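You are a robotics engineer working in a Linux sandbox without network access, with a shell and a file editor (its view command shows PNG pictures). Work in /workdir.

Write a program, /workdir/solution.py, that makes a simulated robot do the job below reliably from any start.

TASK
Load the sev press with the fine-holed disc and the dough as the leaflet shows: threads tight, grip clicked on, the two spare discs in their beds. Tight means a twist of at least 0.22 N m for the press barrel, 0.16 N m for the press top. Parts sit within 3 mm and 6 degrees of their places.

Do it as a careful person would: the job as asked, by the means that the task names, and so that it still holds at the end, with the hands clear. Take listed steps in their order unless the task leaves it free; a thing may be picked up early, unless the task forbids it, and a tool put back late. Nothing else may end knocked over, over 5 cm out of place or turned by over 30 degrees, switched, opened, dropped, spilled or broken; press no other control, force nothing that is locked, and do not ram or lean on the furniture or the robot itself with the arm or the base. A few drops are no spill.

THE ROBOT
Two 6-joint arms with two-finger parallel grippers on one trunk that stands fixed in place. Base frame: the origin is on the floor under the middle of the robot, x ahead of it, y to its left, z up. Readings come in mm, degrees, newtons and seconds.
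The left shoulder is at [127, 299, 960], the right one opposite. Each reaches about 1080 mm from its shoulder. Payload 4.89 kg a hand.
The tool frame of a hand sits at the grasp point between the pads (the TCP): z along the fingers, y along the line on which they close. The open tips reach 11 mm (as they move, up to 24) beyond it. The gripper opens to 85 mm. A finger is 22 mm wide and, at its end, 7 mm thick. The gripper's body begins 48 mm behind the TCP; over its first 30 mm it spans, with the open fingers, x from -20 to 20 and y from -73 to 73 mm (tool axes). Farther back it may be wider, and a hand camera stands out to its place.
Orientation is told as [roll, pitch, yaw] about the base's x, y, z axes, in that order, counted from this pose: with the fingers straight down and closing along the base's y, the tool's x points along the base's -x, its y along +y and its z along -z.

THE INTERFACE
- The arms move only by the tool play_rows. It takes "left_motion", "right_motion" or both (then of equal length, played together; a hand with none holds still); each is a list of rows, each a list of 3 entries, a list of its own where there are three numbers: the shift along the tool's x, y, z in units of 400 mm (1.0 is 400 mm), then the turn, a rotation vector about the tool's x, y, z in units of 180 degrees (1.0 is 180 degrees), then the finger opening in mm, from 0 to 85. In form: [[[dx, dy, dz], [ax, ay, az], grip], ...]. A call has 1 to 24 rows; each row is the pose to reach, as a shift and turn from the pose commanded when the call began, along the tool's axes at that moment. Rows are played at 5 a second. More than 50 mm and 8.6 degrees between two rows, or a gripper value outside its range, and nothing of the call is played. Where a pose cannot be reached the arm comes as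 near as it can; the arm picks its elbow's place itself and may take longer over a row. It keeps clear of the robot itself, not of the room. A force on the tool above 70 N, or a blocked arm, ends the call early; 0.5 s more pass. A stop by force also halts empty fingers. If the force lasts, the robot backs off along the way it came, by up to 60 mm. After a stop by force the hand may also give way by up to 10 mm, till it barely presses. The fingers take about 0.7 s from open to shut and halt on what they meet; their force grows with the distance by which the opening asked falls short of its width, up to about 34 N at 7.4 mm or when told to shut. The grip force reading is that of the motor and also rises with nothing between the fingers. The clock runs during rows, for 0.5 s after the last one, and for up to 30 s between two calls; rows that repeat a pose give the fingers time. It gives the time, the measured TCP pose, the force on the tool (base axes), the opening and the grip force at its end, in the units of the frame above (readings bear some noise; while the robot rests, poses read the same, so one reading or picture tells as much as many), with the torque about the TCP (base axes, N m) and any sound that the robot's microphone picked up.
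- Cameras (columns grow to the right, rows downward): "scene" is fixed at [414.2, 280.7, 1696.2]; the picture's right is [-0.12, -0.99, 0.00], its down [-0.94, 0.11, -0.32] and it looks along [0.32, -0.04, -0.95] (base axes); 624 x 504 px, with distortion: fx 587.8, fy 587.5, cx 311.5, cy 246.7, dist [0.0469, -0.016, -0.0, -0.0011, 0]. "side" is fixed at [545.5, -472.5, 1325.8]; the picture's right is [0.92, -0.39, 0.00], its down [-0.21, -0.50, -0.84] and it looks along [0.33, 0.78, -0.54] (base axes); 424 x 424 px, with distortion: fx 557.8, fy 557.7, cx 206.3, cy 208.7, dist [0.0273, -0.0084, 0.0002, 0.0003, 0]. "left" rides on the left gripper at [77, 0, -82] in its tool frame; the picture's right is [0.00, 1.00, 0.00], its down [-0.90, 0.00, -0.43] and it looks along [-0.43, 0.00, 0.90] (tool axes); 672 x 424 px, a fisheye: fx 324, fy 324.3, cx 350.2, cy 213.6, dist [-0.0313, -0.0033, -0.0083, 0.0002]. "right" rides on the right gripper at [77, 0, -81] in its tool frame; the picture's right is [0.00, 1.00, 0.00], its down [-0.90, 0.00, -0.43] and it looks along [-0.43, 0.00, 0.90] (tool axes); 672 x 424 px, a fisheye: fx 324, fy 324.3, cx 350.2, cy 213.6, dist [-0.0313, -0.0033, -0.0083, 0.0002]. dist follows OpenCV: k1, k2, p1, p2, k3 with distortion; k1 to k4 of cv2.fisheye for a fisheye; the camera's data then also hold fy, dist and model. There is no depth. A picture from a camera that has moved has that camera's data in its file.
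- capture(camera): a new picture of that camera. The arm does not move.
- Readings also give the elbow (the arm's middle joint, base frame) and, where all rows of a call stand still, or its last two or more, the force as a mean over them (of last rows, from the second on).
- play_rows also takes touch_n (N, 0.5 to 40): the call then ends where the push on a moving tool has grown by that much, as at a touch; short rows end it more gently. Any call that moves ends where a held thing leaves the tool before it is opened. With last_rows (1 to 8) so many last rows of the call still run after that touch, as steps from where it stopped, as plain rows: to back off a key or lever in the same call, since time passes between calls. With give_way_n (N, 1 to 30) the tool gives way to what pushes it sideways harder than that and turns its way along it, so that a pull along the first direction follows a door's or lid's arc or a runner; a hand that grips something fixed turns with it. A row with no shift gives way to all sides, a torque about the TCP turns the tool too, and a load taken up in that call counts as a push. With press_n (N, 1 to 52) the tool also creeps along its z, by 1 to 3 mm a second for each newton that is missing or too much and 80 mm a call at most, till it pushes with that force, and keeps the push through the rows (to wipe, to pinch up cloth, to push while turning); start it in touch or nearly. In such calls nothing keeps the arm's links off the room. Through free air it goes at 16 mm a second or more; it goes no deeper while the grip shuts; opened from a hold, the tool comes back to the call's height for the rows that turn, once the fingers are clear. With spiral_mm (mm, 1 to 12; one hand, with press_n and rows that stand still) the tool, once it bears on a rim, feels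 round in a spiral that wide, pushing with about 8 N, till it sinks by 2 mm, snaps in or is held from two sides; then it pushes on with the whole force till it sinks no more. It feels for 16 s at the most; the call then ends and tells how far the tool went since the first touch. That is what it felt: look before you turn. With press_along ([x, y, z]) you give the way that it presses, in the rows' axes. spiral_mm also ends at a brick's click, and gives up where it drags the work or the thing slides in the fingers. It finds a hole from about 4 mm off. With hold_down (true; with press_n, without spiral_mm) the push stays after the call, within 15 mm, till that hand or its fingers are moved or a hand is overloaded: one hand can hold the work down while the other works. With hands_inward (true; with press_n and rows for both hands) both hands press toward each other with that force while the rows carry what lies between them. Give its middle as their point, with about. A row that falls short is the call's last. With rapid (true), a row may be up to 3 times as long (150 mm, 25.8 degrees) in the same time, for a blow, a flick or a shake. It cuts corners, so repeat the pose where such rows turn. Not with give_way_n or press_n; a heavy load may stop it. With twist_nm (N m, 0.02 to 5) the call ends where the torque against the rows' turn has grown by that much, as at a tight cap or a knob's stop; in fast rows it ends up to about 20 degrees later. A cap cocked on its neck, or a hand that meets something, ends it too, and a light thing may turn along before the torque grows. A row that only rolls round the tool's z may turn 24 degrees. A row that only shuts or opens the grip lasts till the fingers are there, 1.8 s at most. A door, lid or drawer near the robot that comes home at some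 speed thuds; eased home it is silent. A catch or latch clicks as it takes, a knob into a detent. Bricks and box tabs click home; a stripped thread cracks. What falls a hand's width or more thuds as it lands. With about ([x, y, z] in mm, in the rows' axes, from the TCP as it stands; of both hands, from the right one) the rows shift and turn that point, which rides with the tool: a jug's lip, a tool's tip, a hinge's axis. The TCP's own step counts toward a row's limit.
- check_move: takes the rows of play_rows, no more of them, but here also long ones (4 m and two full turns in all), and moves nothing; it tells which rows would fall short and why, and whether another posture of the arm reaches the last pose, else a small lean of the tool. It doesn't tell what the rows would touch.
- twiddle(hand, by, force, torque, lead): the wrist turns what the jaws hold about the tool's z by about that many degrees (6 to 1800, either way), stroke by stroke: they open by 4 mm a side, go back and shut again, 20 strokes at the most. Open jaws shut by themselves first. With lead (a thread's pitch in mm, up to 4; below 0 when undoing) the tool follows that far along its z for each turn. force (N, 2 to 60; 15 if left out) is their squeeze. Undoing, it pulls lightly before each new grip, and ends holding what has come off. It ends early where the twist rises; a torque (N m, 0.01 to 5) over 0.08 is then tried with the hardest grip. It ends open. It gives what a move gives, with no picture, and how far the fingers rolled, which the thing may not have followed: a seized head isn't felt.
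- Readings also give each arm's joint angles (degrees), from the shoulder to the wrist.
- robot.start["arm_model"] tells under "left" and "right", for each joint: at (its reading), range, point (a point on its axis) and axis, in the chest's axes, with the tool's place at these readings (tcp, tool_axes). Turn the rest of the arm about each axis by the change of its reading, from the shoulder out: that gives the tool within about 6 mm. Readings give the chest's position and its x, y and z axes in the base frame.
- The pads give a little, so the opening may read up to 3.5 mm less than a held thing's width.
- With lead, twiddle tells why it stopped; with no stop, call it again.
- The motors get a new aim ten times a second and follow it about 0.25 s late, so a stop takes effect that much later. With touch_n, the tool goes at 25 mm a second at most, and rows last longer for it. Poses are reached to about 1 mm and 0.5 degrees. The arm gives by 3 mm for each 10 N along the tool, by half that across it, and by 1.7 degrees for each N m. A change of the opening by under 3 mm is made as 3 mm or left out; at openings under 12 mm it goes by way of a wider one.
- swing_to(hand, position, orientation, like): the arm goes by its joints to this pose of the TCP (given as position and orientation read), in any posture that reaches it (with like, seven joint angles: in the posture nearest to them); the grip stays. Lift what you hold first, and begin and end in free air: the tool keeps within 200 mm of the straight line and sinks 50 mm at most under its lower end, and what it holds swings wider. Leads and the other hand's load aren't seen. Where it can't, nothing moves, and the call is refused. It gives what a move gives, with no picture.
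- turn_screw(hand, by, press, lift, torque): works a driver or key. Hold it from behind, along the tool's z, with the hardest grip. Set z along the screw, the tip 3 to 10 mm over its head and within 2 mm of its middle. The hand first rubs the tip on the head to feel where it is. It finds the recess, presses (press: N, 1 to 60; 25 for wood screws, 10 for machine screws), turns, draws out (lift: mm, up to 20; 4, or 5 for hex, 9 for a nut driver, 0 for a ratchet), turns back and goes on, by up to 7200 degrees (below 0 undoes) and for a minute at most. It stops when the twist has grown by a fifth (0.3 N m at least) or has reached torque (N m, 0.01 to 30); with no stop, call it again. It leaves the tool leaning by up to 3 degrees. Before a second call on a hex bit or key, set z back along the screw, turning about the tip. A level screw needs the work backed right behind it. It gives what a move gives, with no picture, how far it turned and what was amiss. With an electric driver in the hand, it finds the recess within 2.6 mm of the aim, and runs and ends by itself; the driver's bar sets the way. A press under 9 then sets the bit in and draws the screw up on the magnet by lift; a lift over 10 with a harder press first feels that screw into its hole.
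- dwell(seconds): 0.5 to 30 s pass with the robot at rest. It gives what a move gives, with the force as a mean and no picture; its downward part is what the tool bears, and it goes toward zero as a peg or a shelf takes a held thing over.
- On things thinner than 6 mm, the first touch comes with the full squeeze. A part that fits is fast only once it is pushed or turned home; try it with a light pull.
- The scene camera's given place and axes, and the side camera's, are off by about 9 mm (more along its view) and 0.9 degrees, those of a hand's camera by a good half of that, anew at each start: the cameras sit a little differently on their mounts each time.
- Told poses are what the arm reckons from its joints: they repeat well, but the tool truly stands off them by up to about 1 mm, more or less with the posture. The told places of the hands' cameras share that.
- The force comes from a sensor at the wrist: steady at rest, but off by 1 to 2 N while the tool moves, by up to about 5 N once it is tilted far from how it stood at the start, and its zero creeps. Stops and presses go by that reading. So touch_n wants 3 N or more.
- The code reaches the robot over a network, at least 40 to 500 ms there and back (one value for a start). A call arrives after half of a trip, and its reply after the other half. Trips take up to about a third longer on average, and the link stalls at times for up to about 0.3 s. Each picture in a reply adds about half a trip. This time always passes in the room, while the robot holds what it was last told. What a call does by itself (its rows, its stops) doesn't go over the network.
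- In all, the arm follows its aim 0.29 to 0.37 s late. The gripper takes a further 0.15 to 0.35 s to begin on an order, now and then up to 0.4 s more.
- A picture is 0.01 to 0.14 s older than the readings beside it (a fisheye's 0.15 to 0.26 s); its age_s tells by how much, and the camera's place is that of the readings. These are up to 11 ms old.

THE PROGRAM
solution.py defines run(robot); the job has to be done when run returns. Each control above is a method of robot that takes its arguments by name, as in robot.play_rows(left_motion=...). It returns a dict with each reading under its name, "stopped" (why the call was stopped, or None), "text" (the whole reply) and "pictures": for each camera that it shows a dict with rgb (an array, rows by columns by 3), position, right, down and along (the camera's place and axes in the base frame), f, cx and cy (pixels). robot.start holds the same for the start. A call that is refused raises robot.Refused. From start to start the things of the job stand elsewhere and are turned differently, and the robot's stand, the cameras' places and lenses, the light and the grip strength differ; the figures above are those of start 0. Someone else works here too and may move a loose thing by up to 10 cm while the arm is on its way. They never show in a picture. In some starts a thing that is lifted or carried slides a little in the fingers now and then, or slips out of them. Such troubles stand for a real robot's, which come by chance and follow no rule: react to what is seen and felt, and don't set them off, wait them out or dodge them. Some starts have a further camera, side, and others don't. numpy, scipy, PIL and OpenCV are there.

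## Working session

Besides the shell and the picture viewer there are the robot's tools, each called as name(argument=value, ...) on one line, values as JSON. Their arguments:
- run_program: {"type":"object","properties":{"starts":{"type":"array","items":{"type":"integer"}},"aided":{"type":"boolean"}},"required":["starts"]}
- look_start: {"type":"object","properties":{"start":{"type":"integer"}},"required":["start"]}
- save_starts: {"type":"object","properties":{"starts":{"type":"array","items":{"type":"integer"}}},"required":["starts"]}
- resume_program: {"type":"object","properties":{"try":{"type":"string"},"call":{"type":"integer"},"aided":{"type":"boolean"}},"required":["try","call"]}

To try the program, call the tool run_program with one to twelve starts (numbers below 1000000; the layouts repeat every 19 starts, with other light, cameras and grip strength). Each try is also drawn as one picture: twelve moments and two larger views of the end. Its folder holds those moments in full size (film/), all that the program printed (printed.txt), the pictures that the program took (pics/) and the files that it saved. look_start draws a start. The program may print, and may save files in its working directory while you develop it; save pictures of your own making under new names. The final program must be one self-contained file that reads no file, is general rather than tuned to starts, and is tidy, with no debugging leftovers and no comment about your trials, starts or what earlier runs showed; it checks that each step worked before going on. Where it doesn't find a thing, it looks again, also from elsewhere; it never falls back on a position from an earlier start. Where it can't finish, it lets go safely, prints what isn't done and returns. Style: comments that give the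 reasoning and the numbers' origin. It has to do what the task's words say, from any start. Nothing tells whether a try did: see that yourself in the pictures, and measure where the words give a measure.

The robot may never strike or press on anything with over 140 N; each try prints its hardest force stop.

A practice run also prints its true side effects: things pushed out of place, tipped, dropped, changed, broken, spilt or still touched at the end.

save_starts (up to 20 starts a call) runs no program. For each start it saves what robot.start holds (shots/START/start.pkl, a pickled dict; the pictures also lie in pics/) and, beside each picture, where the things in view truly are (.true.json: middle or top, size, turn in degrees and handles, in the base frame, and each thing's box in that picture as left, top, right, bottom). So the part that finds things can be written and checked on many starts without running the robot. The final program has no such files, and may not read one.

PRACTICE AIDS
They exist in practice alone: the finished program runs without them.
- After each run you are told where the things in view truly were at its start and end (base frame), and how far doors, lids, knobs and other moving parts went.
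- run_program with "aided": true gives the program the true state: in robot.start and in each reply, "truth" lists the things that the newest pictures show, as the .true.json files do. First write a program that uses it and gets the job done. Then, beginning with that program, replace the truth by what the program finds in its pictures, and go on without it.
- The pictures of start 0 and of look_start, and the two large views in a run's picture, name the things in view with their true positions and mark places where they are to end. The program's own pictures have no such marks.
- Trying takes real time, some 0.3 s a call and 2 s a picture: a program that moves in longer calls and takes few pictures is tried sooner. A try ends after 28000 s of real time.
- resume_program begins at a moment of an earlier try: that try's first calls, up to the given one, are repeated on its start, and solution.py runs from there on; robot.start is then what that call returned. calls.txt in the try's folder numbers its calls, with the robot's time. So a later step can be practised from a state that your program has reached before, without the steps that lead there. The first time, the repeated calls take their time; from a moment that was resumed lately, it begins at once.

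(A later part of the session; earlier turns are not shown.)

```bash
cd /workdir && cat src/e_*.py src/f_*.py
```

```text
# ---------------------------------------------------------------- the hand

CAMERA_PLACE = vec(76.9, 0, -81.4)  # in the tool's axes


class Hand:
    """One arm. Rows count from the pose last commanded, the aim. A free move ends some 0.3 mm off it,
    by chance, so the aim is reckoned on and only nudged by the readings. After a stop, or where the
    two disagree, it is taken from the reading."""

    def __init__(self, robot, side):
        self.robot, self.side = robot, side
        self.mount, self.frame_offsets = np.zeros(9), []
        self.opening, self.snapped = 85.0, False
        self.read(robot.start)

    def read(self, reply, aim=None):
        def value(name):
            return np.array(reply[f"{self.side}_{name}"], float)

        axes = Rotation.from_euler("xyz", value("orientation"), degrees=True).as_matrix() @ FINGERS_DOWN
        self.pose = self.aim = Pose(value("position"), axes)
        self.force, self.torque = value("ft_force"), value("wrist_torque")
        self.width, self.squeeze = float(value("grip_width")), float(value("grip_force"))
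        self.stopped = reply.get("stopped")
        self.snapped |= any(sound in str(reply.get("heard")) for sound in ("snap", "click"))
        if aim and not self.stopped:
            shift, twist = self.pose.p - aim.p, turn_between(aim.R, axes)
            if norm(shift) < 1.4 and norm(twist) < 0.8:
                self.aim = Pose(aim.p + 0.15 * shift, aim.R @ turn(0.15 * twist))

    def rows(self, poses):
        return [[(self.aim.into(pose.p) / 400).tolist(), (turn_between(self.aim.R, pose.R) / 180).tolist(),
                 float(self.opening)] for pose in poses]

    def play(self, poses, **options):
        """Plays the poses as rows. Gives the reason if that was stopped."""
        for first in range(0, len(poses), 24):
            batch = poses[first:first + 24]
            self.read(self.robot.play_rows(**{f"{self.side}_motion": self.rows(batch)}, **options), batch[-1])
            if self.stopped:
                break
        return self.stopped

    def move(self, target, step=20.0, sweep=8.0, **options):
        return self.play(line(self.aim, target, step, sweep)[1:], **options)

    def settle(self, target, point=(0, 0, 0), within=0.7):
        """Goes to the pose, and does so anew till this point of the tool ends near enough to its place."""
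        self.move(target, step=6)
        for _ in range(5):
            if norm((target.of(point) - self.pose.of(point))[:2]) < within:
                break
            self.play([target.shifted(vec(0, 0.8, 1.5))] * 2 + [target])

    def lower_to(self, z, force=3.0, step=1.0):
        """Goes straight down, gently. Tells whether the hand met something."""
        return bool(self.move(self.aim.at_height(z), step=step, touch_n=force))

    def push_to(self, z, force):
        """Pushes down to that height, with no more than this force. The arm gives, so it takes a few goes."""
        for _ in range(5):
            if self.pose.p[2] > z:
                self.lower_to(z - 1, force, step=3)
        self.lift(np.clip(self.force[2] / 2, 0, 8))

    def lift(self, height, step=5.0):
        return self.move(self.aim.raised(height), step=step)

    def open_to(self, opening):
        self.opening = float(np.clip(opening, 0, 85))
        self.play([self.aim] * 2)

    def ease_shut(self, opening):
        """Closes on something soft, to about a mm under this opening. Jaws that stall a mm short of their
        order press on with 20 N; so the order starts lower and rises ahead of them, and its last steps
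        are too small to be made. The hand sways a little, else the first row would wait for the jaws."""
        rows = self.rows([self.aim.spun(1).raised(0.5), self.aim] * 3)
        for row, order in zip(rows, np.linspace(opening - 2.6, opening, 6)):
            row[2] = self.opening = float(order)
        self.read(self.robot.play_rows(**{f"{self.side}_motion": rows}), self.aim)

    def mean_squeeze(self):
        """A single reading errs by 0.35 N."""
        squeezes = []
        for _ in range(5):
            self.play([self.aim])
            squeezes.append(self.squeeze)
        return np.mean(squeezes)

    def look(self):
        """A picture from the hand's camera, with the fingers blanked out. The camera's told place and
        the tool's differ by a steady mm or so; that is taken out, so that sight and motion agree."""
        self.play([self.aim])  # a picture is up to 0.26 s older than its pose: come to rest first
        picture = self.robot.capture(camera=self.side)["pictures"][self.side]
        self.frame_offsets.append(self.pose.of(CAMERA_PLACE) - picture["position"])
        self.mount[6:] = np.mean(self.frame_offsets, 0)
        view = View(picture, self.mount)
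        for box in corners(hand_boxes(self.width)):
            view.hide(self.pose.of(box))
        return view


# ---------------------------------------------------------------- room for the hand

SHOULDER = vec(60, 420, 960)  # of the left arm; this and the links' lengths are from its arm_model
FULL_STRETCH = 812.0  # upper arm and forearm are 817 together
CAMERA_BOX = ((20, -25, -125), (102, 25, -72))
WRIST_RADII = vec(80, 62, 62, 62, 62)  # round the wrist's three joints, and halfway between them
FOREARM_GAP = 85.0  # at 70, the arm takes itself to be in collision and lurches into another posture


def wrist_joints(tool):
    """The middles of the left arm's three wrist joints, from the forearm out."""
    third = tool.of((0, 0, -242))
    x, y, _ = third - SHOULDER
    swing = np.arctan2(y, x) + np.arcsin(134 / max(np.hypot(x, y), 134))
    leftward = vec(-np.sin(swing), np.cos(swing), 0)
    second = third - 100 * unit(np.cross(tool.R[:, 2], leftward))
    return np.array([second + 134 * leftward, second, third])


def stretch(tool):
    return norm(wrist_joints(tool)[0] - SHOULDER)


def forearm_gap(tool):
    """From the open gripper to the axis of the first wrist joint, whose housing ends 67 mm from its middle."""
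    first, second, _ = wrist_joints(tool)
    return gap_to(hand_boxes(85), tool.into(np.linspace(first, first + 67 * unit(first - second), 6)))


def within_reach(tool):
    """The pose, drawn towards the shoulder as far as the arm's length asks."""
    while stretch(tool) > FULL_STRETCH:
        tool = tool.shifted(2 * unit((SHOULDER - tool.p) * (1, 1, 0)))
    return tool


def can_reach(point):
    """Whether the left hand gets there, leaning as far as it does for a grasp."""
    x, y, _ = point - SHOULDER
    return stretch(Pose(point, tool_axes(np.degrees(np.arctan2(y, x)), 30))) < FULL_STRETCH


def right_hand_on(point):
    """The right tool's pose for holding an upright rod there from the side, if the arm is long enough.
    Tipped down a little, the hand reaches farther, but its fingers take up more of the rod."""
    mirrored = point * (1, -1, 1)  # the arms are mirror images
    x, y, _ = mirrored - SHOULDER
    yaw = np.degrees(np.arctan2(y, x))
    for lean in (75, 70):
        axes = tool_axes(yaw, lean)
        tool = Pose(mirrored - 15 * axes[:, 2], axes)
        if stretch(tool) < FULL_STRETCH:
            return Pose(tool.p * (1, -1, 1), tool_axes(-yaw, lean))
    return None


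def surface(part):
    """Points 6 to 8 mm apart on the walls of the part's solids."""
    points = []
    for solid in part.solids:
        rim = cv2.convexHull(solid[:, :2].astype(np.float32))[:, 0]
        rim = np.vstack([rim, rim[:1]])
        length = np.r_[0, np.cumsum(norm(np.diff(rim, axis=0)))]
        x, y = (np.interp(np.arange(0, length[-1], 6), length, column) for column in rim.T)
        low, high = solid[:, 2].min(), solid[:, 2].max()
        points += [np.c_[x, y, np.full_like(x, z)] for z in np.linspace(low, high, int((high - low) / 8) + 2)]
    return np.vstack(points)


def over_stand(stand, points, margin=0.0):
    return np.all(np.abs(stand.into(points)[..., :2]) < vec(STAND_LENGTH, STAND_WIDTH) / 2 + margin, -1)


class Scene:
    """What is known to stand where."""

    def __init__(self):
        self.table = TABLE_HEIGHT
        self.poses, self.points, self.posts = {}, {}, {}
        self.edges = np.zeros((0, 3))
        self.firm_ground = []  # where things have stood; between these places is table for sure

    def note(self, part, pose):
        self.poses[part.name] = pose
        self.points[part.name] = pose.of(LEAFLET_FACE if part is LEAFLET else surface(part))

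    def note_post(self, disc, top):
        """The board runs under the posts on which the discs were seen. It is noted 2 mm low, so that the
        fingertips may come down to it."""
        self.posts[disc.name] = top
        ends = max(itertools.product(self.posts.values(), repeat=2), key=lambda pair: norm(pair[0] - pair[1]))
        plank = np.linspace(*ends, 12)[:, None] + circle(BOARD_WIDTH / 2, BOARD_HEIGHT - POST_HEIGHT - 2, corners=16)
        posts = [post + circle(POST_RADIUS, 0, corners=16) for post in self.posts.values()]
        self.points["board"] = np.vstack([*plank, *posts])

    def forget(self, part):
        self.poses.pop(part.name, None)
        self.points.pop(part.name, None)

    def shift_table(self, rise):
        self.table += rise
        self.poses = {name: pose.raised(rise) for name, pose in self.poses.items()}

    def obstacles(self, without=()):
        skipped = [part.name for part in without]
        return np.vstack([np.zeros((0, 3))] + [p for name, p in self.points.items() if name not in skipped])

    def update(self, views, parts):
        """Finds these parts anew and gives their matches. The best are taken first, and each claims its place."""
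        found = []
        for part in itertools.filterfalse(is_disc, parts):
            for tilt in {0.0, LYING_TILT.get(part.name, 0.0)}:
                found += sightings(views, part, self.table, tilt)
        if any(map(is_disc, parts)):
            found += [*disc_sightings(views, self.table + POST_HEIGHT), *disc_sightings(views, self.table)]
        wanted, matches, claimed = {part.name for part in parts}, {}, []
        self.firm_ground += list(self.points["stand"][::10])
        for match, part, pose in sorted(found, key=lambda sighting: -sighting[0]):
            place = middle(part, pose)
            free = not over_stand(self.poses["stand"], place) and all(norm((place - p)[:2]) > 35 for p, _ in claimed)
            if free and part.name in wanted - set(matches):
                matches[part.name] = match
                claimed.append((place, pose.of(body(part))))
                self.note(part, pose)
                if match > 0.75:
                    self.firm_ground += list(pose.of(body(part))[::6])
                if is_disc(part) and pose.p[2] > self.table + 1 and match > 0.75:
                    self.note_post(part, pose.p)
        self.note_others(copy.deepcopy(views), [solid for _, solid in claimed] + [self.points["stand"]])
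        return matches

    def note_others(self, views, known):
        """Whatever else is strongly coloured, such as folded clothes, is taken to be 45 mm high. Pale things,
        such as a saucer, show by their edges only; nothing is set down on those."""
        def cells(height, measure, levels, values):
            return GRID[::4, ::4][table_map(views, self.table + height, measure, levels, values)[::4, ::4] > 0.8]

        for view, solid in itertools.product(views, known):
            view.hide(solid)
        coloured = cells(25, "warmth", (-0.5, -0.4, 0.5, 0.6), (1, 0, 0, 1))
        self.points["other things"] = np.vstack([coloured + (self.table + z) * UP for z in (15, 30, 45)])
        for view, solid in itertools.product(views, known):
            view.hide(solid, margin=14)  # with its shadow
        self.edges = cells(5, "contrast", (0.025, 0.035), (0, 1))  # a bare table stays under 0.02

    def claim(self, part, pose):
        """Notes a part that was taken for some other thing."""
        self.note(part, pose)
        others = self.points["other things"]
        self.points["other things"] = others[norm((others - middle(part, pose))[:, :2]) > 75]

    def inland(self, spot):
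        """How far the spot lies within what is surely table. The table stands square to the robot to
        within a few degrees, that is 20 mm over this area."""
        ground = np.array(self.firm_ground)[:, :2]
        box = corners([np.array([ground.min(0) + 20, ground.max(0) - 20])])[0]
        return cv2.pointPolygonTest(cv2.convexHull(np.vstack([ground, box]).astype(np.float32)), tuple(spot[:2]), True)

    def free_places(self, part, poses):
        """(penalty, pose) for these resting poses at a few free spots of the table near the part."""
        here, places = middle(part, self.poses[part.name]) * (1, 1, 0), []
        others = self.obstacles([part])
        others, edges = cKDTree(others[others[:, 2] < self.table + 50, :2]), cKDTree(self.edges[:, :2])
        poses = [pose.shifted(-middle(part, pose) * (1, 1, 0)) for pose in poses]
        outlines = [pose.of(surface(part))[:, :2] for pose in poses]
        for spot in sorted(GRID[::8, ::8].reshape(-1, 3), key=lambda spot: norm(spot - here)):
            inland = self.inland(spot)
            if inland < 12 or over_stand(self.poses["stand"], spot) or len(places) > 300:
                continue
            for pose, outline in zip(poses, outlines + spot[:2]):
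                if others.query(outline)[0].min() > 13 and edges.query(outline)[0].min() > 4:
                    places.append((0.05 * norm(spot - here) + 0.25 * max(0, 60 - inland), pose.shifted(spot)))
        return places

    def clearance(self, tool, opening, obstacles, load=None):
        """The gap from the hand, its wrist and its load (points in the tool's axes) to the obstacles.
        The table counts too, but not for the fingertips."""
        bulk = np.array([CAMERA_BOX] if load is None else [CAMERA_BOX, (load.min(0), load.max(0))], float)
        near = tool.into(obstacles[norm(obstacles - tool.p) < 200])
        wrist = wrist_joints(tool)
        wrist = np.vstack([wrist, (wrist[1:] + wrist[:-1]) / 2])
        return min(gap_to(np.vstack([hand_boxes(opening), bulk]), near),
                   (norm(obstacles[::3, None] - wrist) - WRIST_RADII).min(initial=np.inf),
                   tool.of(corners(bulk))[..., 2].min() - self.table,
                   (wrist[:, 2] - WRIST_RADII).min() - self.table)

    def cost(self, tool, opening, obstacles, rise):
        """How awkward a pose is, from which the hand has to rise by so much: infinite if it won't do.
        Best is an upright, unturned hand with 25 mm of room, on an arm that is neither stretched nor
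        folded and doesn't stand out to the left of the table, where a wall may be."""
        wrist, reach = wrist_joints(tool), max(stretch(tool), stretch(tool.raised(rise)))
        last_joint = np.degrees(np.arccos(np.clip(unit(wrist[1] - wrist[2]) @ tool.R[:, 0], -1, 1)))
        straight = abs(unit(wrist[0] - wrist[1]) @ tool.R[:, 2]) > 0.88  # two wrist axes nearly in line
        if reach > FULL_STRETCH or stretch(tool) < 300 or max(last_joint, abs(tool.yaw)) > 162 or straight:
            return np.inf
        gap = self.clearance(tool, opening, obstacles)
        if gap < 1.5 or forearm_gap(tool) < FOREARM_GAP:
            return np.inf
        excess = max(0, reach - 785) + max(0, 380 - stretch(tool)) / 3 + max(0, wrist[0, 1] - 670)
        return 200 / min(gap, 25) + 0.6 * (180 - tool.tilt) + 0.03 * abs(tool.yaw) + 0.4 * excess

    def clear_over(self, tool, room, opening, load=None):
        """The pose, brought within reach and so much higher that the hand has this room."""
        while self.clearance(within_reach(tool), opening, self.obstacles(), load) < room:
            tool = tool.raised(8)
        return within_reach(tool)

    def route(self, start, goal, opening, load=None):
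        """Up, across and down, at the least height that leaves 15 mm of room. A leaning hand that would
        pass too near the forearm goes across upright."""
        obstacles, stops = self.obstacles(), [start, goal]
        if min(map(forearm_gap, line(start, goal, 28))) < FOREARM_GAP - 5:
            stops[1:1] = [Pose(stop.p, tool_axes(stop.yaw)) for stop in stops]
        way = [pose for leg in zip(stops, stops[1:]) for pose in line(*leg, 28)]
        lowest = max(start.p[2], goal.p[2])
        for z in np.arange(lowest, max(lowest, self.table + 330) + 1, 10):
            across = [within_reach(pose.at_height(z)) for pose in way]
            if all(self.clearance(pose, opening, obstacles, load) > 15 for pose in across):
                # Each corner is in twice, so that the arm doesn't cut it.
                return line(start, across[0], 20)[1:] + across + line(across[-1], goal, 20)
        raise Trouble("there is no free way for the hand")
```

```bash
cd /workdir && sed -n 1,290p src/g_*.py
```

```text
# ---------------------------------------------------------------- taking, carrying and fitting

# How a part is held: the jaws' reading, the height on the part's axis that comes between the pads,
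# and how far the tips reach past that point.
Hold = namedtuple("Hold", "width height past")
HOLDS = {"ring": Hold(56.3, 14.5, 4),  # by its round neck, clear of the six-sided foot
         "barrel": Hold(49.5, 90, 15),  # any deeper, and its rim would meet the knuckles
         "dough": Hold(37.4, 42, 10),  # 3 mm short of its width; see `pinch`
         "plunger": Hold(12, 84, 12),  # with the rod along the pads' whole length, so that it can't swing
         "top": Hold(57.3, 12, 2.5),  # barely, since the rod comes up through it towards the palm
         "grip": Hold(41.6, 25, 10),
         **{disc.name: Hold(48.8, 1.2, 3.2) for disc in DISCS.values()}}
LYING_HOLDS = {"barrel": Hold(49.5, 66, 8), "dough": Hold(37.4, 33, 7), "plunger": Hold(12, 62, 7),
               "top": Hold(57.3, 7, 8), "grip": Hold(41.6, 25, 8)}
OTHER_LYING_HEIGHTS = {"barrel": (40, 88, 17), "dough": (15, 45), "plunger": (42, 24, 85)}  # for tight spots
DEEP_TOP_HOLD = Hold(57.3, 8, 5)  # for when there is no rod
Grasp = namedtuple("Grasp", "hold yaw lean flipped aside", defaults=(0, False, 0))  # aside: off the pads' middle

# Place, yaw and lean of the tool for seeing the table's working area from 300 mm above it.
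VIEWPOINTS = [((700, 400), 0, 0), ((700, 100), 0, 0), ((870, 130), 0, 10), ((880, 400), 0, 5)]
OTHER_VIEWPOINTS = [((790, 440), -70, -10), ((780, 230), -70, -5), ((760, 100), 70, -5), ((760, 440), 70, 0)]
# Where a part that has caught on a rim is tried next; the seats have about 0.9 mm of play.
FEELING_OFFSETS = np.vstack([circle(1.0, 0, corners=6), circle(2.0, 0, corners=12)])
PITCH = 2.0  # of both threads
LOADED_STAND_CENTRE = (-25, 0, 14)  # the press, in the pocket, weighs nearly as much as the stand
STAND_RECESSES = STAND._replace(solids=[])  # these are sharp, while its outer edges are rounded


def as_grasped(part, pose, grasp):
    """The same part in the same place; end for end if the grasp is flipped, and turned like the hand if
    it is round and stands."""
    if grasp.flipped:
        return end_for_end(part, pose)
    if part.period or is_lying(part, pose):
        return pose
    return Pose(pose.p, pose.tipping @ (tool_axes(grasp.yaw) if pose.tilt > 90 else turn(grasp.yaw * UP)))


def lying_hold(part):
    if part.name not in LYING_HOLDS:
        raise Trouble(f"the {part.name} cannot be set upright")
    return LYING_HOLDS[part.name]


def jaw_gap(hold):
    """The opening with which the jaws go round a part; more round the soft dough and the thin rod."""
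    return hold.width + (14 if hold.width > 40 else 22)


def fingertips_at(point, yaw, lean):
    """The tool's pose that puts the tips of the shut fingers at the point."""
    axes = tool_axes(yaw, lean)
    return Pose(point - tip_reach(0) * axes[:, 2], axes)


class Worker:
    """The left hand's skills."""

    def __init__(self, robot):
        self.hand, self.scene = Hand(robot, "left"), Scene()
        self.loose = [*DISCS.values(), RING, BARREL, DOUGH, PLUNGER, TOP, GRIP]
        self.fitted = [STAND]
        self.held = None  # the part in the hand
        self.in_hand = self.as_taken = None  # its pose in the tool's axes, now and at first
        self.taken_from = None  # where it stood
        self.failed_yaw = {}  # of each part's last grasp that didn't hold
        self.let_go_at = {}  # where each part was when it last left the hand
        self.overrun = np.zeros(3)  # how far the hand went on after what stopped it

    # ---- moving and looking

    def load(self):
        return self.in_hand.of(body(self.held)) if self.held else None

    def travel(self, goal):
        hand, start = self.hand, self.hand.pose
        stopped = hand.play(self.scene.route(start, goal, max(hand.width, hand.opening), self.load()))
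        way = (hand.pose.p - start.p) * (1, 1, 0)
        self.overrun = unit(way) * min(norm(way), 45 if stopped else 0)  # a stop comes 0.3 s late
        if stopped or norm(hand.pose.p - goal.p) > 8:
            raise Trouble(f"the hand did not arrive ({stopped})")

    def look_from(self, tool, room):
        """A picture with the open hand at that pose, or so much higher that it has this room."""
        if self.scene.clearance(self.hand.pose, 85, self.scene.obstacles()) < 4:
            self.hand.lift(25, step=8)  # the fingers have no room to open down there
        self.hand.opening = 85
        self.travel(self.scene.clear_over(tool, room, 85))
        return self.hand.look()

    def overview(self, viewpoints, height=300.0):
        return [self.look_from(Pose(vec(*place, self.scene.table + height), tool_axes(yaw, lean)), 18)
                for place, yaw, lean in viewpoints]

    def inspect(self, point, yaws=(-60, 60)):
        """Close views from unlike sides, beginning with the nearest."""
        yaws = sorted(yaws, key=lambda yaw: abs(yaw - self.hand.pose.yaw))
        return [self.look_from(Pose(point + 45 * UP, tool_axes(yaw)), 18) for yaw in yaws]

    def calibrate(self):
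        """Fits the stand and the camera's mount together. Views with the hand turned both ways show the
        mount's shift, views from two heights its tilt. The high ones also tell where it is safe to go low.
        Sight hardly tells the table's height from the camera's, so that is felt."""
        self.hand.mount[:6], self.scene = 0, Scene()
        far = self.overview(VIEWPOINTS)
        try:
            stand = find_stand(far)
        except Trouble:
            far = self.overview(OTHER_VIEWPOINTS)
            stand = find_stand(far)
        x, y, _ = stand.p
        views = self.overview([((x, y + 17), 90, 0), ((x - 40, y), 0, 20), ((x, y - 17), -90, 0)], 200)
        stand, match = calibrate_roughly(far + views, stand)
        if match < 0.75:
            raise Trouble("the views of the stand disagree")
        self.scene.table = stand.p[2]
        self.scene.note(STAND, stand)
        self.scene.update(far, [*self.loose, LEAFLET])
        views += self.inspect(stand.p + (STAND_HEIGHT + 10) * UP, (-90, 0, 90))
        flat_spot = stand.of((np.mean([*BED_X.values()]), 32, STAND_HEIGHT))
        excess = self.feel_top(flat_spot)
        self.hand.lift(25)
        stand, match = fit(far + views, STAND_RECESSES, stand.raised(excess), SLIDE_SPIN, (8, 6, 4, 3, 2, 2), True)
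        if match < 0.7 or abs(excess) > 6:
            raise Trouble("the views of the stand disagree")
        self.scene.shift_table(stand.p[2] - self.scene.table)
        self.scene.note(STAND, stand)

    def hide(self, views, parts):
        for view, part in itertools.product(views, parts):
            if part.name in self.scene.poses:
                view.hide(self.scene.points[part.name])

    def find(self, part):
        """The part's pose. If that isn't known, the table is looked over, from other sides too."""
        for viewpoints in (VIEWPOINTS, OTHER_VIEWPOINTS):
            if part.name not in self.scene.poses:
                self.survey(part, self.overview(viewpoints))
        if part.name not in self.scene.poses:
            raise Trouble(f"the {part.name} is not to be seen")
        return self.scene.poses[part.name]

    def survey(self, part, views):
        """Finds the loose parts anew. This one may have fallen and lie anyhow, so each place where it
        might be gets a close look, till one leaves no doubt."""
        scene = self.scene
        self.check_stand(views)
        spots = [middle(part, scene.poses.pop(part.name))] if part.name in scene.update(views, self.loose) else []
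        if part.name in self.let_go_at:
            spots.append(self.let_go_at[part.name])
        self.hide(views, [*self.loose, LEAFLET] + [STAND] * (part is GRIP))  # the stand is reddish too
        spots += [spot for spot in stray_spots(views, part, scene.table) if can_reach(spot)][:3]
        best, looked_at = LEAST_MATCH, []
        for spot in spots:
            if best < 0.76 and can_reach(spot) and all(norm((spot - other)[:2]) > 25 for other in looked_at):
                looked_at.append(spot)
                match, pose = self.look_closely(part, spot)
                if match > best:
                    best = match
                    scene.claim(part, pose)

    def look_closely(self, part, spot):
        """The best match and pose of the part near a spot."""
        scene, points = self.scene, self.scene.obstacles([part])
        levels = list(scene.table + vec(0, BOARD_HEIGHT, POST_HEIGHT, STAND_HEIGHT))
        highest = points[norm((points - spot)[:, :2]) < 45, 2].max(initial=levels[-1])
        levels += [highest] * int(highest > levels[-1] + 5)
        views = self.inspect(vec(*spot[:2], highest + body(part)[:, 2].max() + 10), (-80, 0, 80))
        self.hide(views, [other for other in self.loose + self.fitted[1:] if other is not part and not is_disc(other)])
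        for match, pose in fallen_poses(views, part, spot, levels):
            if not is_disc(part):
                return match + faintness(part, pose), pose
            read, pose, likeness = max((read_disc(view, pose) for view in views), key=lambda guess: guess[2])
            if read is part and likeness > 0.3:
                return match, pose
        return 0.0, None

    def check_stand(self, views):
        """Sees that the stand is where it was, to within what a single view errs."""
        old = self.scene.poses["stand"]
        self.hide(views, self.fitted[1:])
        pose, match = locate(views, STAND, old)
        if match < 0.5 or norm(pose.p - old.p) > 4 or abs(wrap(pose.yaw - old.yaw)) > 2.5:
            raise StandMoved("the stand is not where it was")

    def refind_stand(self):
        """Finds the stand from afar, and then closely. What is fitted has gone along with it."""
        views, old = self.overview(VIEWPOINTS), self.scene.poses["stand"]
        guesses = [old, *likely_places(views, STAND, resting(STAND, self.scene.table), 3)]
        pose, match = max((locate(views, STAND, g) for g in guesses if abs(wrap(g.yaw - old.yaw)) < 90),
                          key=lambda found: found[1])
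        if match > 0.5:
            self.move_stand(pose)
            views = self.inspect(pose.p + (STAND_HEIGHT + 10) * UP, (-90, 0, 90))
            self.hide(views, self.fitted[1:])
            pose, match = locate(views, STAND, pose)
        if match < LEAST_MATCH:
            raise Trouble("the stand is not to be seen")
        self.move_stand(pose)

    def move_stand(self, pose):
        change = pose @ self.scene.poses["stand"].inverse()
        for part in self.fitted:
            self.scene.note(part, change @ self.scene.poses[part.name])

    # ---- taking a part

    def tool_for(self, part, pose, grasp):
        """The tool's pose for a grasp. Over a lying part the yaw counts from its axis."""
        hold, lean = grasp.hold, np.radians(grasp.lean)
        point = as_grasped(part, pose, grasp).of((0, 0, hold.height))
        corner = hold.past * np.cos(lean) + 11 * abs(np.sin(lean))  # of a tip, below that point
        if is_lying(part, pose):
            axes = tool_axes(wrap(grasp.yaw + pose.heading), grasp.lean)
        else:
            axes = pose.tipping @ tool_axes(grasp.yaw, grasp.lean)
            point[2] += 0 if is_disc(part) else corner - hold.past
        floor = pose.of(body(part))[:, 2].min() - DISC_HEIGHT * is_disc(part)  # a disc is drawn by its upper face
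        if not (is_disc(part) and abs(floor - self.scene.table - POST_HEIGHT) < 0.5):  # a post is narrower
            point[2] = max(point[2], floor + 0.3 + corner)
        return Pose(point - axes @ (grasp.aside, 0, tip_reach(hold.width) - hold.past), axes)

    def plan(self, part, grasps, targets, rise, receivers=()):
        """The least awkward pair of a grasp and one of the (penalty, pose) at which the part may end."""
        pose, opening = self.scene.poses[part.name], jaw_gap(grasps[0].hold)
        round_part, round_target = self.scene.obstacles([part]), self.scene.obstacles([part, *receivers])
        tools = [self.tool_for(part, pose, grasp) for grasp in grasps]
        # The hand comes straight down, so its jaws have to be nearly level.
        costs = vec(*(self.scene.cost(t, opening, round_part, 45) if abs(t.R[2, 1]) < 0.15 else np.inf for t in tools))
        costs += [4 * abs(grasp.aside) for grasp in grasps]
        if part.name in self.failed_yaw:
            costs += [15 * np.cos(np.radians(tool.yaw - self.failed_yaw[part.name])) ** 2 for tool in tools]
        least, best = np.inf, None
        for index in np.argsort(costs):
            tool_on_part = as_grasped(part, pose, grasps[index]).inverse() @ tools[index]
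            for penalty, target in targets:
                if costs[index] + penalty + 8 < least:  # no pose costs less than 8
                    total = costs[index] + penalty + self.scene.cost(target @ tool_on_part, opening, round_target, rise)
                    if total < least:
                        least, best = total, (grasps[index], target)
        if best is None:
            raise NoRoom(part)
        return best

    def confirm(self, part, views):
        """Notes where the part is now, since it may have been moved."""
        pose, match = locate(views, part, self.scene.poses.pop(part.name))
        if is_disc(part):
            read, pose, likeness = read_disc(views[0], pose)
            match *= read is part and likeness > 0.3
        if match + faintness(part, pose) < LEAST_MATCH - 0.1:  # less will do where it is expected
            raise Trouble(f"the {part.name} is not where it was")
        self.scene.note(part, pose)
        return pose

    def take(self, part, grasp):
        hand = self.hand
        hover = self.tool_for(part, self.scene.poses[part.name], grasp)
        pose = self.confirm(part, [self.look_from(hover.at_height(self.scene.points[part.name][:, 2].max() + 42), 8)])
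        tool = self.tool_for(part, pose, grasp)
        hand.opening = jaw_gap(grasp.hold)
        hand.move(within_reach(tool.at_height(hand.pose.p[2])), step=2)
        if hand.move(tool.raised(4), step=5, touch_n=5):
            raise Trouble(f"the hand met something over the {part.name}")
        # The tips reach 3 mm farther as they shut on a disc. From a touch they so come to bear on what
        # it lies on with 7 N, which keeps both of them from riding over its thin edge.
        if is_disc(part) and hand.lower_to(tool.p[2] - 4):
            pose = pose.at_height(hand.pose.p[2] - tip_reach(hand.width)) if pose.tilt < 1 else pose
            tool = tool.at_height(hand.pose.p[2])
        hand.move(tool)
        self.grip(part, grasp.hold)
        self.taken_from = as_grasped(part, pose, grasp)
        in_hand = hand.pose.inverse() @ self.taken_from
        self.in_hand = in_hand.shifted(in_hand.of((0, 0, grasp.hold.height)) * (0, -1, 0))  # the jaws centre it
        self.held, self.as_taken = part, self.in_hand
        self.scene.forget(part)
        if hand.lift(12):
            raise Trouble(f"the {part.name} did not come up")

    def grip(self, part, hold):
        hand = self.hand
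        if part is DOUGH:
            firm = self.pinch(hold.width)
        else:
            hand.open_to(hold.width - 9)  # 7.4 mm short gives the full force
            firm = not hand.stopped and abs(hand.width - hold.width) < 3.5 and hand.squeeze > 1
        if not firm:
            self.failed_yaw[part.name] = hand.pose.yaw
            hand.open_to(jaw_gap(hold))
            raise Trouble(f"the jaws did not get hold of the {part.name}")
```

```bash
cd /workdir && sed -n 290,560p src/g_*.py
```

```text
            raise Trouble(f"the jaws did not get hold of the {part.name}")

    def pinch(self, opening):
        """Closes lightly on the dough and tells whether that will bear its weight, which takes 1.4 N. It
        is spoilt when squeezed to under 30 mm, and stalled jaws go up to 7.4 mm past the opening asked."""
        for _ in range(3):
            self.hand.open_to(opening + 10)
            self.hand.ease_shut(opening)
            if self.hand.mean_squeeze() > 1.4:
                return True
        return False

    def fetch(self, part, seat, rise, hold=None, receivers=None):
        """Takes the part in a way that suits its seat, and carries it to so far above that. Gives the seat,
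        turned as the part is."""
        if self.find(part).tilt > 135:
            self.lay_down(part)
            self.scene.poses.pop(part.name)  # it settles on its side in its own way
        if is_lying(part, self.find(part)):
            self.stand_up(part)
        tilt = self.find(part).tilt
        if tilt > 90:
            raise Trouble(f"the {part.name} is upside down")
        # Leaning lengthens the reach by 4 mm a degree. A flat disc is too thin for that.
        leans = (0, -15, 15, -25, 25) if tilt > 25 else (0,) if is_disc(part) else (0, 10, 20, 30)
        grasps = [Grasp(hold or HOLDS[part.name], yaw, lean, aside=aside) for yaw in range(-150, 151, 10)
                  for lean in leans for aside in ((0, -7, 7) if is_disc(part) else (0,))]
        targets = [(0, seat.spun(angle)) for angle in range(0, 360, part.period or 20)]
        grasp, target = self.plan(part, grasps, targets, rise, receivers or self.fitted)
        self.take(part, grasp)
        self.carry(target, rise)
        # One view can't tell a long slide to within the seats' play. The dough has more play, and dents.
        if part is not DOUGH and norm(self.in_hand.p - self.as_taken.p) > 8:
            raise Trouble(f"the {part.name} has slid in the jaws")
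        return target

    def stand_up(self, part, ends=None):
        """Takes a lying part with the hand leaning one way and sets it on end by leaning the other way."""
        grasps = [Grasp(lying_hold(part), yaw, lean, flipped) for yaw in (0, 180)
                  for lean in (-60, -55, -45, -30, 30) for flipped in ends or {False, part.name in ENDS_ALIKE}]
        poses = [upright(self.scene.table * UP, yaw) for yaw in range(0, 360, 30)]
        self.tip_over(part, grasps, self.scene.free_places(part, poses))

    def lay_down(self, part):
        """The first half of turning a part over, since near the table the hand can lean through 90
        degrees only. The part is laid where the grasp for the second half has room too."""
        scene, hold, flipped = self.scene, lying_hold(part), part.name in ENDS_ALIKE
        lying = resting(part, scene.table, 86 if part is TOP else 90)[0]  # the top's boss would tip it back
        others, targets = scene.obstacles([part]), []
        second = [Grasp(hold, yaw + 180 * flipped, lean, flipped) for yaw, lean in ((180, 30), (0, -50))]
        for penalty, pose in scene.free_places(part, [lying.spun(yaw) for yaw in range(0, 360, 30)]):
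            penalty += min(scene.cost(self.tool_for(part, pose, grasp), jaw_gap(hold), others, 45) for grasp in second)
            targets += [(penalty, pose), (penalty, pose @ upright((0, 0, 0), 180))]
        if is_lying(part, scene.poses[part.name]):
            grasps = [Grasp(hold._replace(height=height), yaw, lean) for yaw in (0, 180) for lean in range(-48, 49, 8)
                      for height in (hold.height, *OTHER_LYING_HEIGHTS.get(part.name, ()))]
        else:
            grasps = [Grasp(hold, yaw, lean) for yaw in range(-150, 151, 30) for lean in (-60, -55, -45, 30, 45)]
        self.tip_over(part, grasps, targets)

    def tip_over(self, part, grasps, targets):
        grasp, target = self.plan(part, grasps, targets, 60)
        self.take(part, grasp)
        self.put_down(target)

    def make_room(self, part):
        """Gets a part out of a tight spot. If it lies, an upright hand may still have room to lift it out."""
        try:
            with contextlib.suppress(NoRoom):
                if is_lying(part, self.scene.poses[part.name]):
                    return self.lay_down(part)
            self.shove(part)
        finally:
            self.scene.poses.pop(part.name, None)

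    def plan_shove(self, part):
        """The pose of the shut fingers and the shift that takes the part farthest from the things round it."""
        scene = self.scene
        centre, points, others = middle(part, scene.poses[part.name]), scene.points[part.name], scene.obstacles([part])
        floor = points[:, 2].min()
        walls, best = cKDTree(others[others[:, 2] > floor + 3, :2]), (-np.inf, None, None)
        for way, distance, yaw in itertools.product(circle(1, 0, corners=24), (20, 35, 50), range(-90, 91, 30)):
            room = walls.query(np.linspace(centre, centre + distance * way, 6)[:, :2])[0]
            behind = -12 if is_disc(part) else ((centre - points) @ way).max() + 16
            tool = fingertips_at(np.minimum(centre, (np.inf, np.inf, floor + 18)) - behind * way, yaw, 0)
            shift = (distance + 6 * (behind > 0)) * way  # with the gap from the fingers to the part
            if room.min() > room[0] - 2 and room[-1] > best[0] and scene.inland(centre + distance * way) > 12:
                worth = room[-1] - max(scene.cost(t, 0, others, 40) for t in (tool, tool.shifted(shift))) / 10
                best = max(best, (worth, tool, shift), key=lambda choice: choice[0])
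        if best[1] is None:
            raise Trouble(f"the {part.name} cannot be freed")
        return best[1:]

    def shove(self, part):
        """Slides a part into the open: a disc by pressing on its face, anything else from behind."""
        hand, (tool, shift) = self.hand, self.plan_shove(part)
        self.travel(self.scene.clear_over(tool.raised(40), 17, hand.width))
        hand.open_to(0)
        if is_disc(part):
            hand.lower_to(tool.p[2] - 10, step=3)
            hand.play([hand.aim] * 4, press_n=4)
            hand.move(hand.aim.shifted(shift), step=2.5, press_n=4)
        elif not hand.lower_to(tool.p[2], step=3):
            hand.move(hand.aim.shifted(shift), step=2.5, touch_n=5)
        hand.lift(40)

    # ---- with a part in the hand

    def holding(self):
        hand = self.hand
        if self.held is DOUGH:
            return hand.squeeze > 0.7 or hand.mean_squeeze() > 0.5
        return self.held and hand.squeeze > 1 and hand.width > hand.opening + 3

    def tool_at(self, target):
        """The tool's pose that puts the held part at the target."""
        return target @ self.in_hand.inverse()

    def check_hold(self):
        """Feels that the part is still held and looks how. Gives the view, without the part."""
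        hand, part = self.hand, self.held
        if not self.holding():
            raise Trouble(f"the {part.name} has slipped out")
        view = hand.look()
        self.in_hand = slid_to(view, SQUEEZED_DOUGH if part is DOUGH else part, hand.pose, self.in_hand)
        view.hide((hand.pose @ self.in_hand).of(body(part)))
        return view

    def carry(self, target, height):
        """Brings the held part to so far above the target. It stays low till it is a hand's span from
        there: from a height, a part that slips out would bounce off the table."""
        hand, goal = self.hand, within_reach(self.tool_at(target.raised(height)))
        way = (goal.p - hand.pose.p) * (1, 1, 0)
        if goal.p[2] > hand.pose.p[2] + 80 and norm(way) > 150:
            near = goal.shifted(-110 * unit(way)).at_height(hand.pose.p[2] + 10)
            self.travel(self.scene.clear_over(near, 17, hand.width, self.load()))
        self.travel(goal)
        view = self.check_hold()
        if over_stand(self.scene.poses["stand"], target.p):
            self.check_stand([view])

    def insert(self, target, depth):
        """Lowers the held part into a seat of that depth, and gives how far above its target it ends.
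        Where it catches on the rim, it is lifted and tried a little aside: rubbing would drag the light
        stand along."""
        hand = self.hand
        spins = (0, 3.5, -3.5) if self.held.period else (0,)  # the jaws may have turned it as they shut
        for count, trial in enumerate([*map(target.spun, spins), *map(target.shifted, FEELING_OFFSETS)]):
            tool = self.tool_at(trial)
            hand.settle(tool.raised(depth + 3), self.in_hand.p)
            if self.holding():
                hand.lower_to(tool.p[2] - (3 if self.held is DOUGH else 5))
            short = hand.pose.p[2] - tool.p[2]
            if short < depth / 2 and self.holding():
                return short
            hand.lift(3)
            if count % 6 == 0 or not self.holding():
                self.check_hold()
        raise Trouble(f"the {self.held.name} does not go in")

    def put_down(self, target):
        """The hand takes the pose that was planned, even if the part has slid since: no other is known to
        have room. A part that is set down a little askew settles by itself."""
        hand, part = self.hand, self.held
        self.carry(target @ self.as_taken.inverse() @ self.in_hand, 22)
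        left_to_go = hand.pose.of(self.load())[:, 2].min() - target.of(body(part))[:, 2].min()
        tool = hand.aim.raised(-left_to_go)
        if not hand.move(tool.raised(7), step=5, touch_n=5):
            # The lightly held dough slides in the jaws sooner than it is felt.
            hand.lower_to(tool.p[2] - (2 if part is DOUGH else 6))
        if not (hand.stopped or part is DOUGH) or not self.holding():
            raise Trouble(f"the {part.name} was not set down")
        self.scene.note(part, target.shifted((hand.pose.of(self.in_hand.p) - target.p) * (1, 1, 0)))
        self.release()

    def release(self, by=14.0):
        self.let_go_at[self.held.name] = middle(self.held, self.hand.pose @ self.in_hand) - self.overrun
        self.hand.open_to(self.hand.width + by)
        self.held = None

    def let_go(self):
        """After trouble: puts what is still held back where it stood, or failing that, right below."""
        if self.holding():
            with contextlib.suppress(Trouble):
                self.put_down(self.taken_from)
        if self.holding():
            self.hand.lower_to(self.scene.table, step=3)
        if self.held:
            self.release()

    # ---- turning and pushing

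    def screw_on(self, part, torque):
        """Turns a part that rests on its thread clockwise till it is tight."""
        hand, hold = self.hand, HOLDS[part.name]
        tool = self.tool_for(part, self.scene.poses[part.name], Grasp(hold, 150))
        hand.opening = jaw_gap(hold)
        self.travel(within_reach(tool.at_height(hand.pose.p[2])))
        if hand.move(tool.raised(3), step=5, touch_n=5):
            raise Trouble(f"the hand met something over the {part.name}")
        for _ in range(8):  # three turns seat it, and it may take one more to catch the thread
            hand.settle(tool)
            self.grip(part, hold)
            height = hand.pose.p[2]
            # The thread runs at 0.04 N m; a regrip alone changes the reading by up to 0.1.
            seated = hand.move(hand.aim.spun(-250), sweep=6, press_n=5, twist_nm=0.14)
            tool = tool.raised(-np.clip(height - hand.pose.p[2], 0, PITCH * 250 / 360))
            tight = seated and self.tighten(torque)
            hand.open_to(jaw_gap(hold))
            hand.lift(3)  # takes back the push
            if tight:
                return
        raise Trouble(f"the {part.name} does not tighten")

    def tighten(self, torque):
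        """Turns on in small steps and reads the torque at rest. It climbs slowly over the last 25
        degrees of a thread, then by 0.1 N m a degree."""
        hand = self.hand
        end = max(hand.pose.yaw - 70, -155)
        while hand.torque[2] < torque and hand.pose.yaw > end:
            angle = -4 if hand.torque[2] < 0.18 else -1.5
            hand.play([hand.aim.spun(angle / 2)] + [hand.aim.spun(angle)] * 2)
        return hand.torque[2] >= torque

    def feel_top(self, point):
        """Sets the shut fingertips on what should end at this point. Gives how much higher they meet it;
        they search from 40 mm above to 18 below."""
        hand = self.hand
        tools = [fingertips_at(point, 0, lean) for lean in (0, 3, 6, 10)]
        tool = next((t for t in tools if stretch(t.raised(10)) < FULL_STRETCH), tools[-1])
        self.travel(within_reach(tool.raised(40)))
        hand.open_to(0)
        if not hand.move(tool.raised(6), step=5, touch_n=3):
            hand.lower_to(tool.p[2] - 18)
        return hand.pose.p[2] - tool.p[2]

    def push_stand(self, shift):
        """Slides the stand along one of its axes with the shut fingers. They push towards its centre of
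        weight, so that it hardly turns."""
        hand, scene, stand = self.hand, self.scene, self.scene.poses["stand"]
        inward = max([*np.eye(3)[:2], *-np.eye(3)[:2]], key=lambda axis: stand.R @ axis @ shift)
        way = stand.R @ inward
        shift = way * (way @ shift)
        face = stand.of(np.where(inward, -inward * (STAND_LENGTH, STAND_WIDTH, 0) / 2, LOADED_STAND_CENTRE))
        tools = [fingertips_at(face - 24 * way, yaw, lean)
                 for yaw in range(-150, 151, 15) for lean in range(-30, 31, 15)]
        near, far = scene.obstacles() - 10 * way, scene.obstacles(self.fitted) - shift
        costs = [scene.cost(tool, 0, np.vstack([near, far]), 40) for tool in tools]
        if min(costs) == np.inf:
            raise Trouble("there is no room to push the stand")
        tool = tools[np.argmin(costs)]
        self.travel(within_reach(tool.at_height(hand.pose.p[2])))
        hand.open_to(0)
        self.travel(tool.raised(30))
        if hand.lower_to(tool.p[2], force=5, step=4) or not hand.move(tool.shifted(25 * way), step=2, touch_n=3):
            raise Trouble("the fingers did not come to the stand's side")
        hand.move(hand.aim.shifted(shift + 6 * way), step=2.5)  # the arm gives 6 mm before the stand slides
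        self.move_stand(stand.shifted(shift))
        hand.move(hand.aim.shifted(-15 * way), step=4)
        self.travel(within_reach(hand.pose.at_height(stand.p[2] + 260)))
        self.refind_stand()
```

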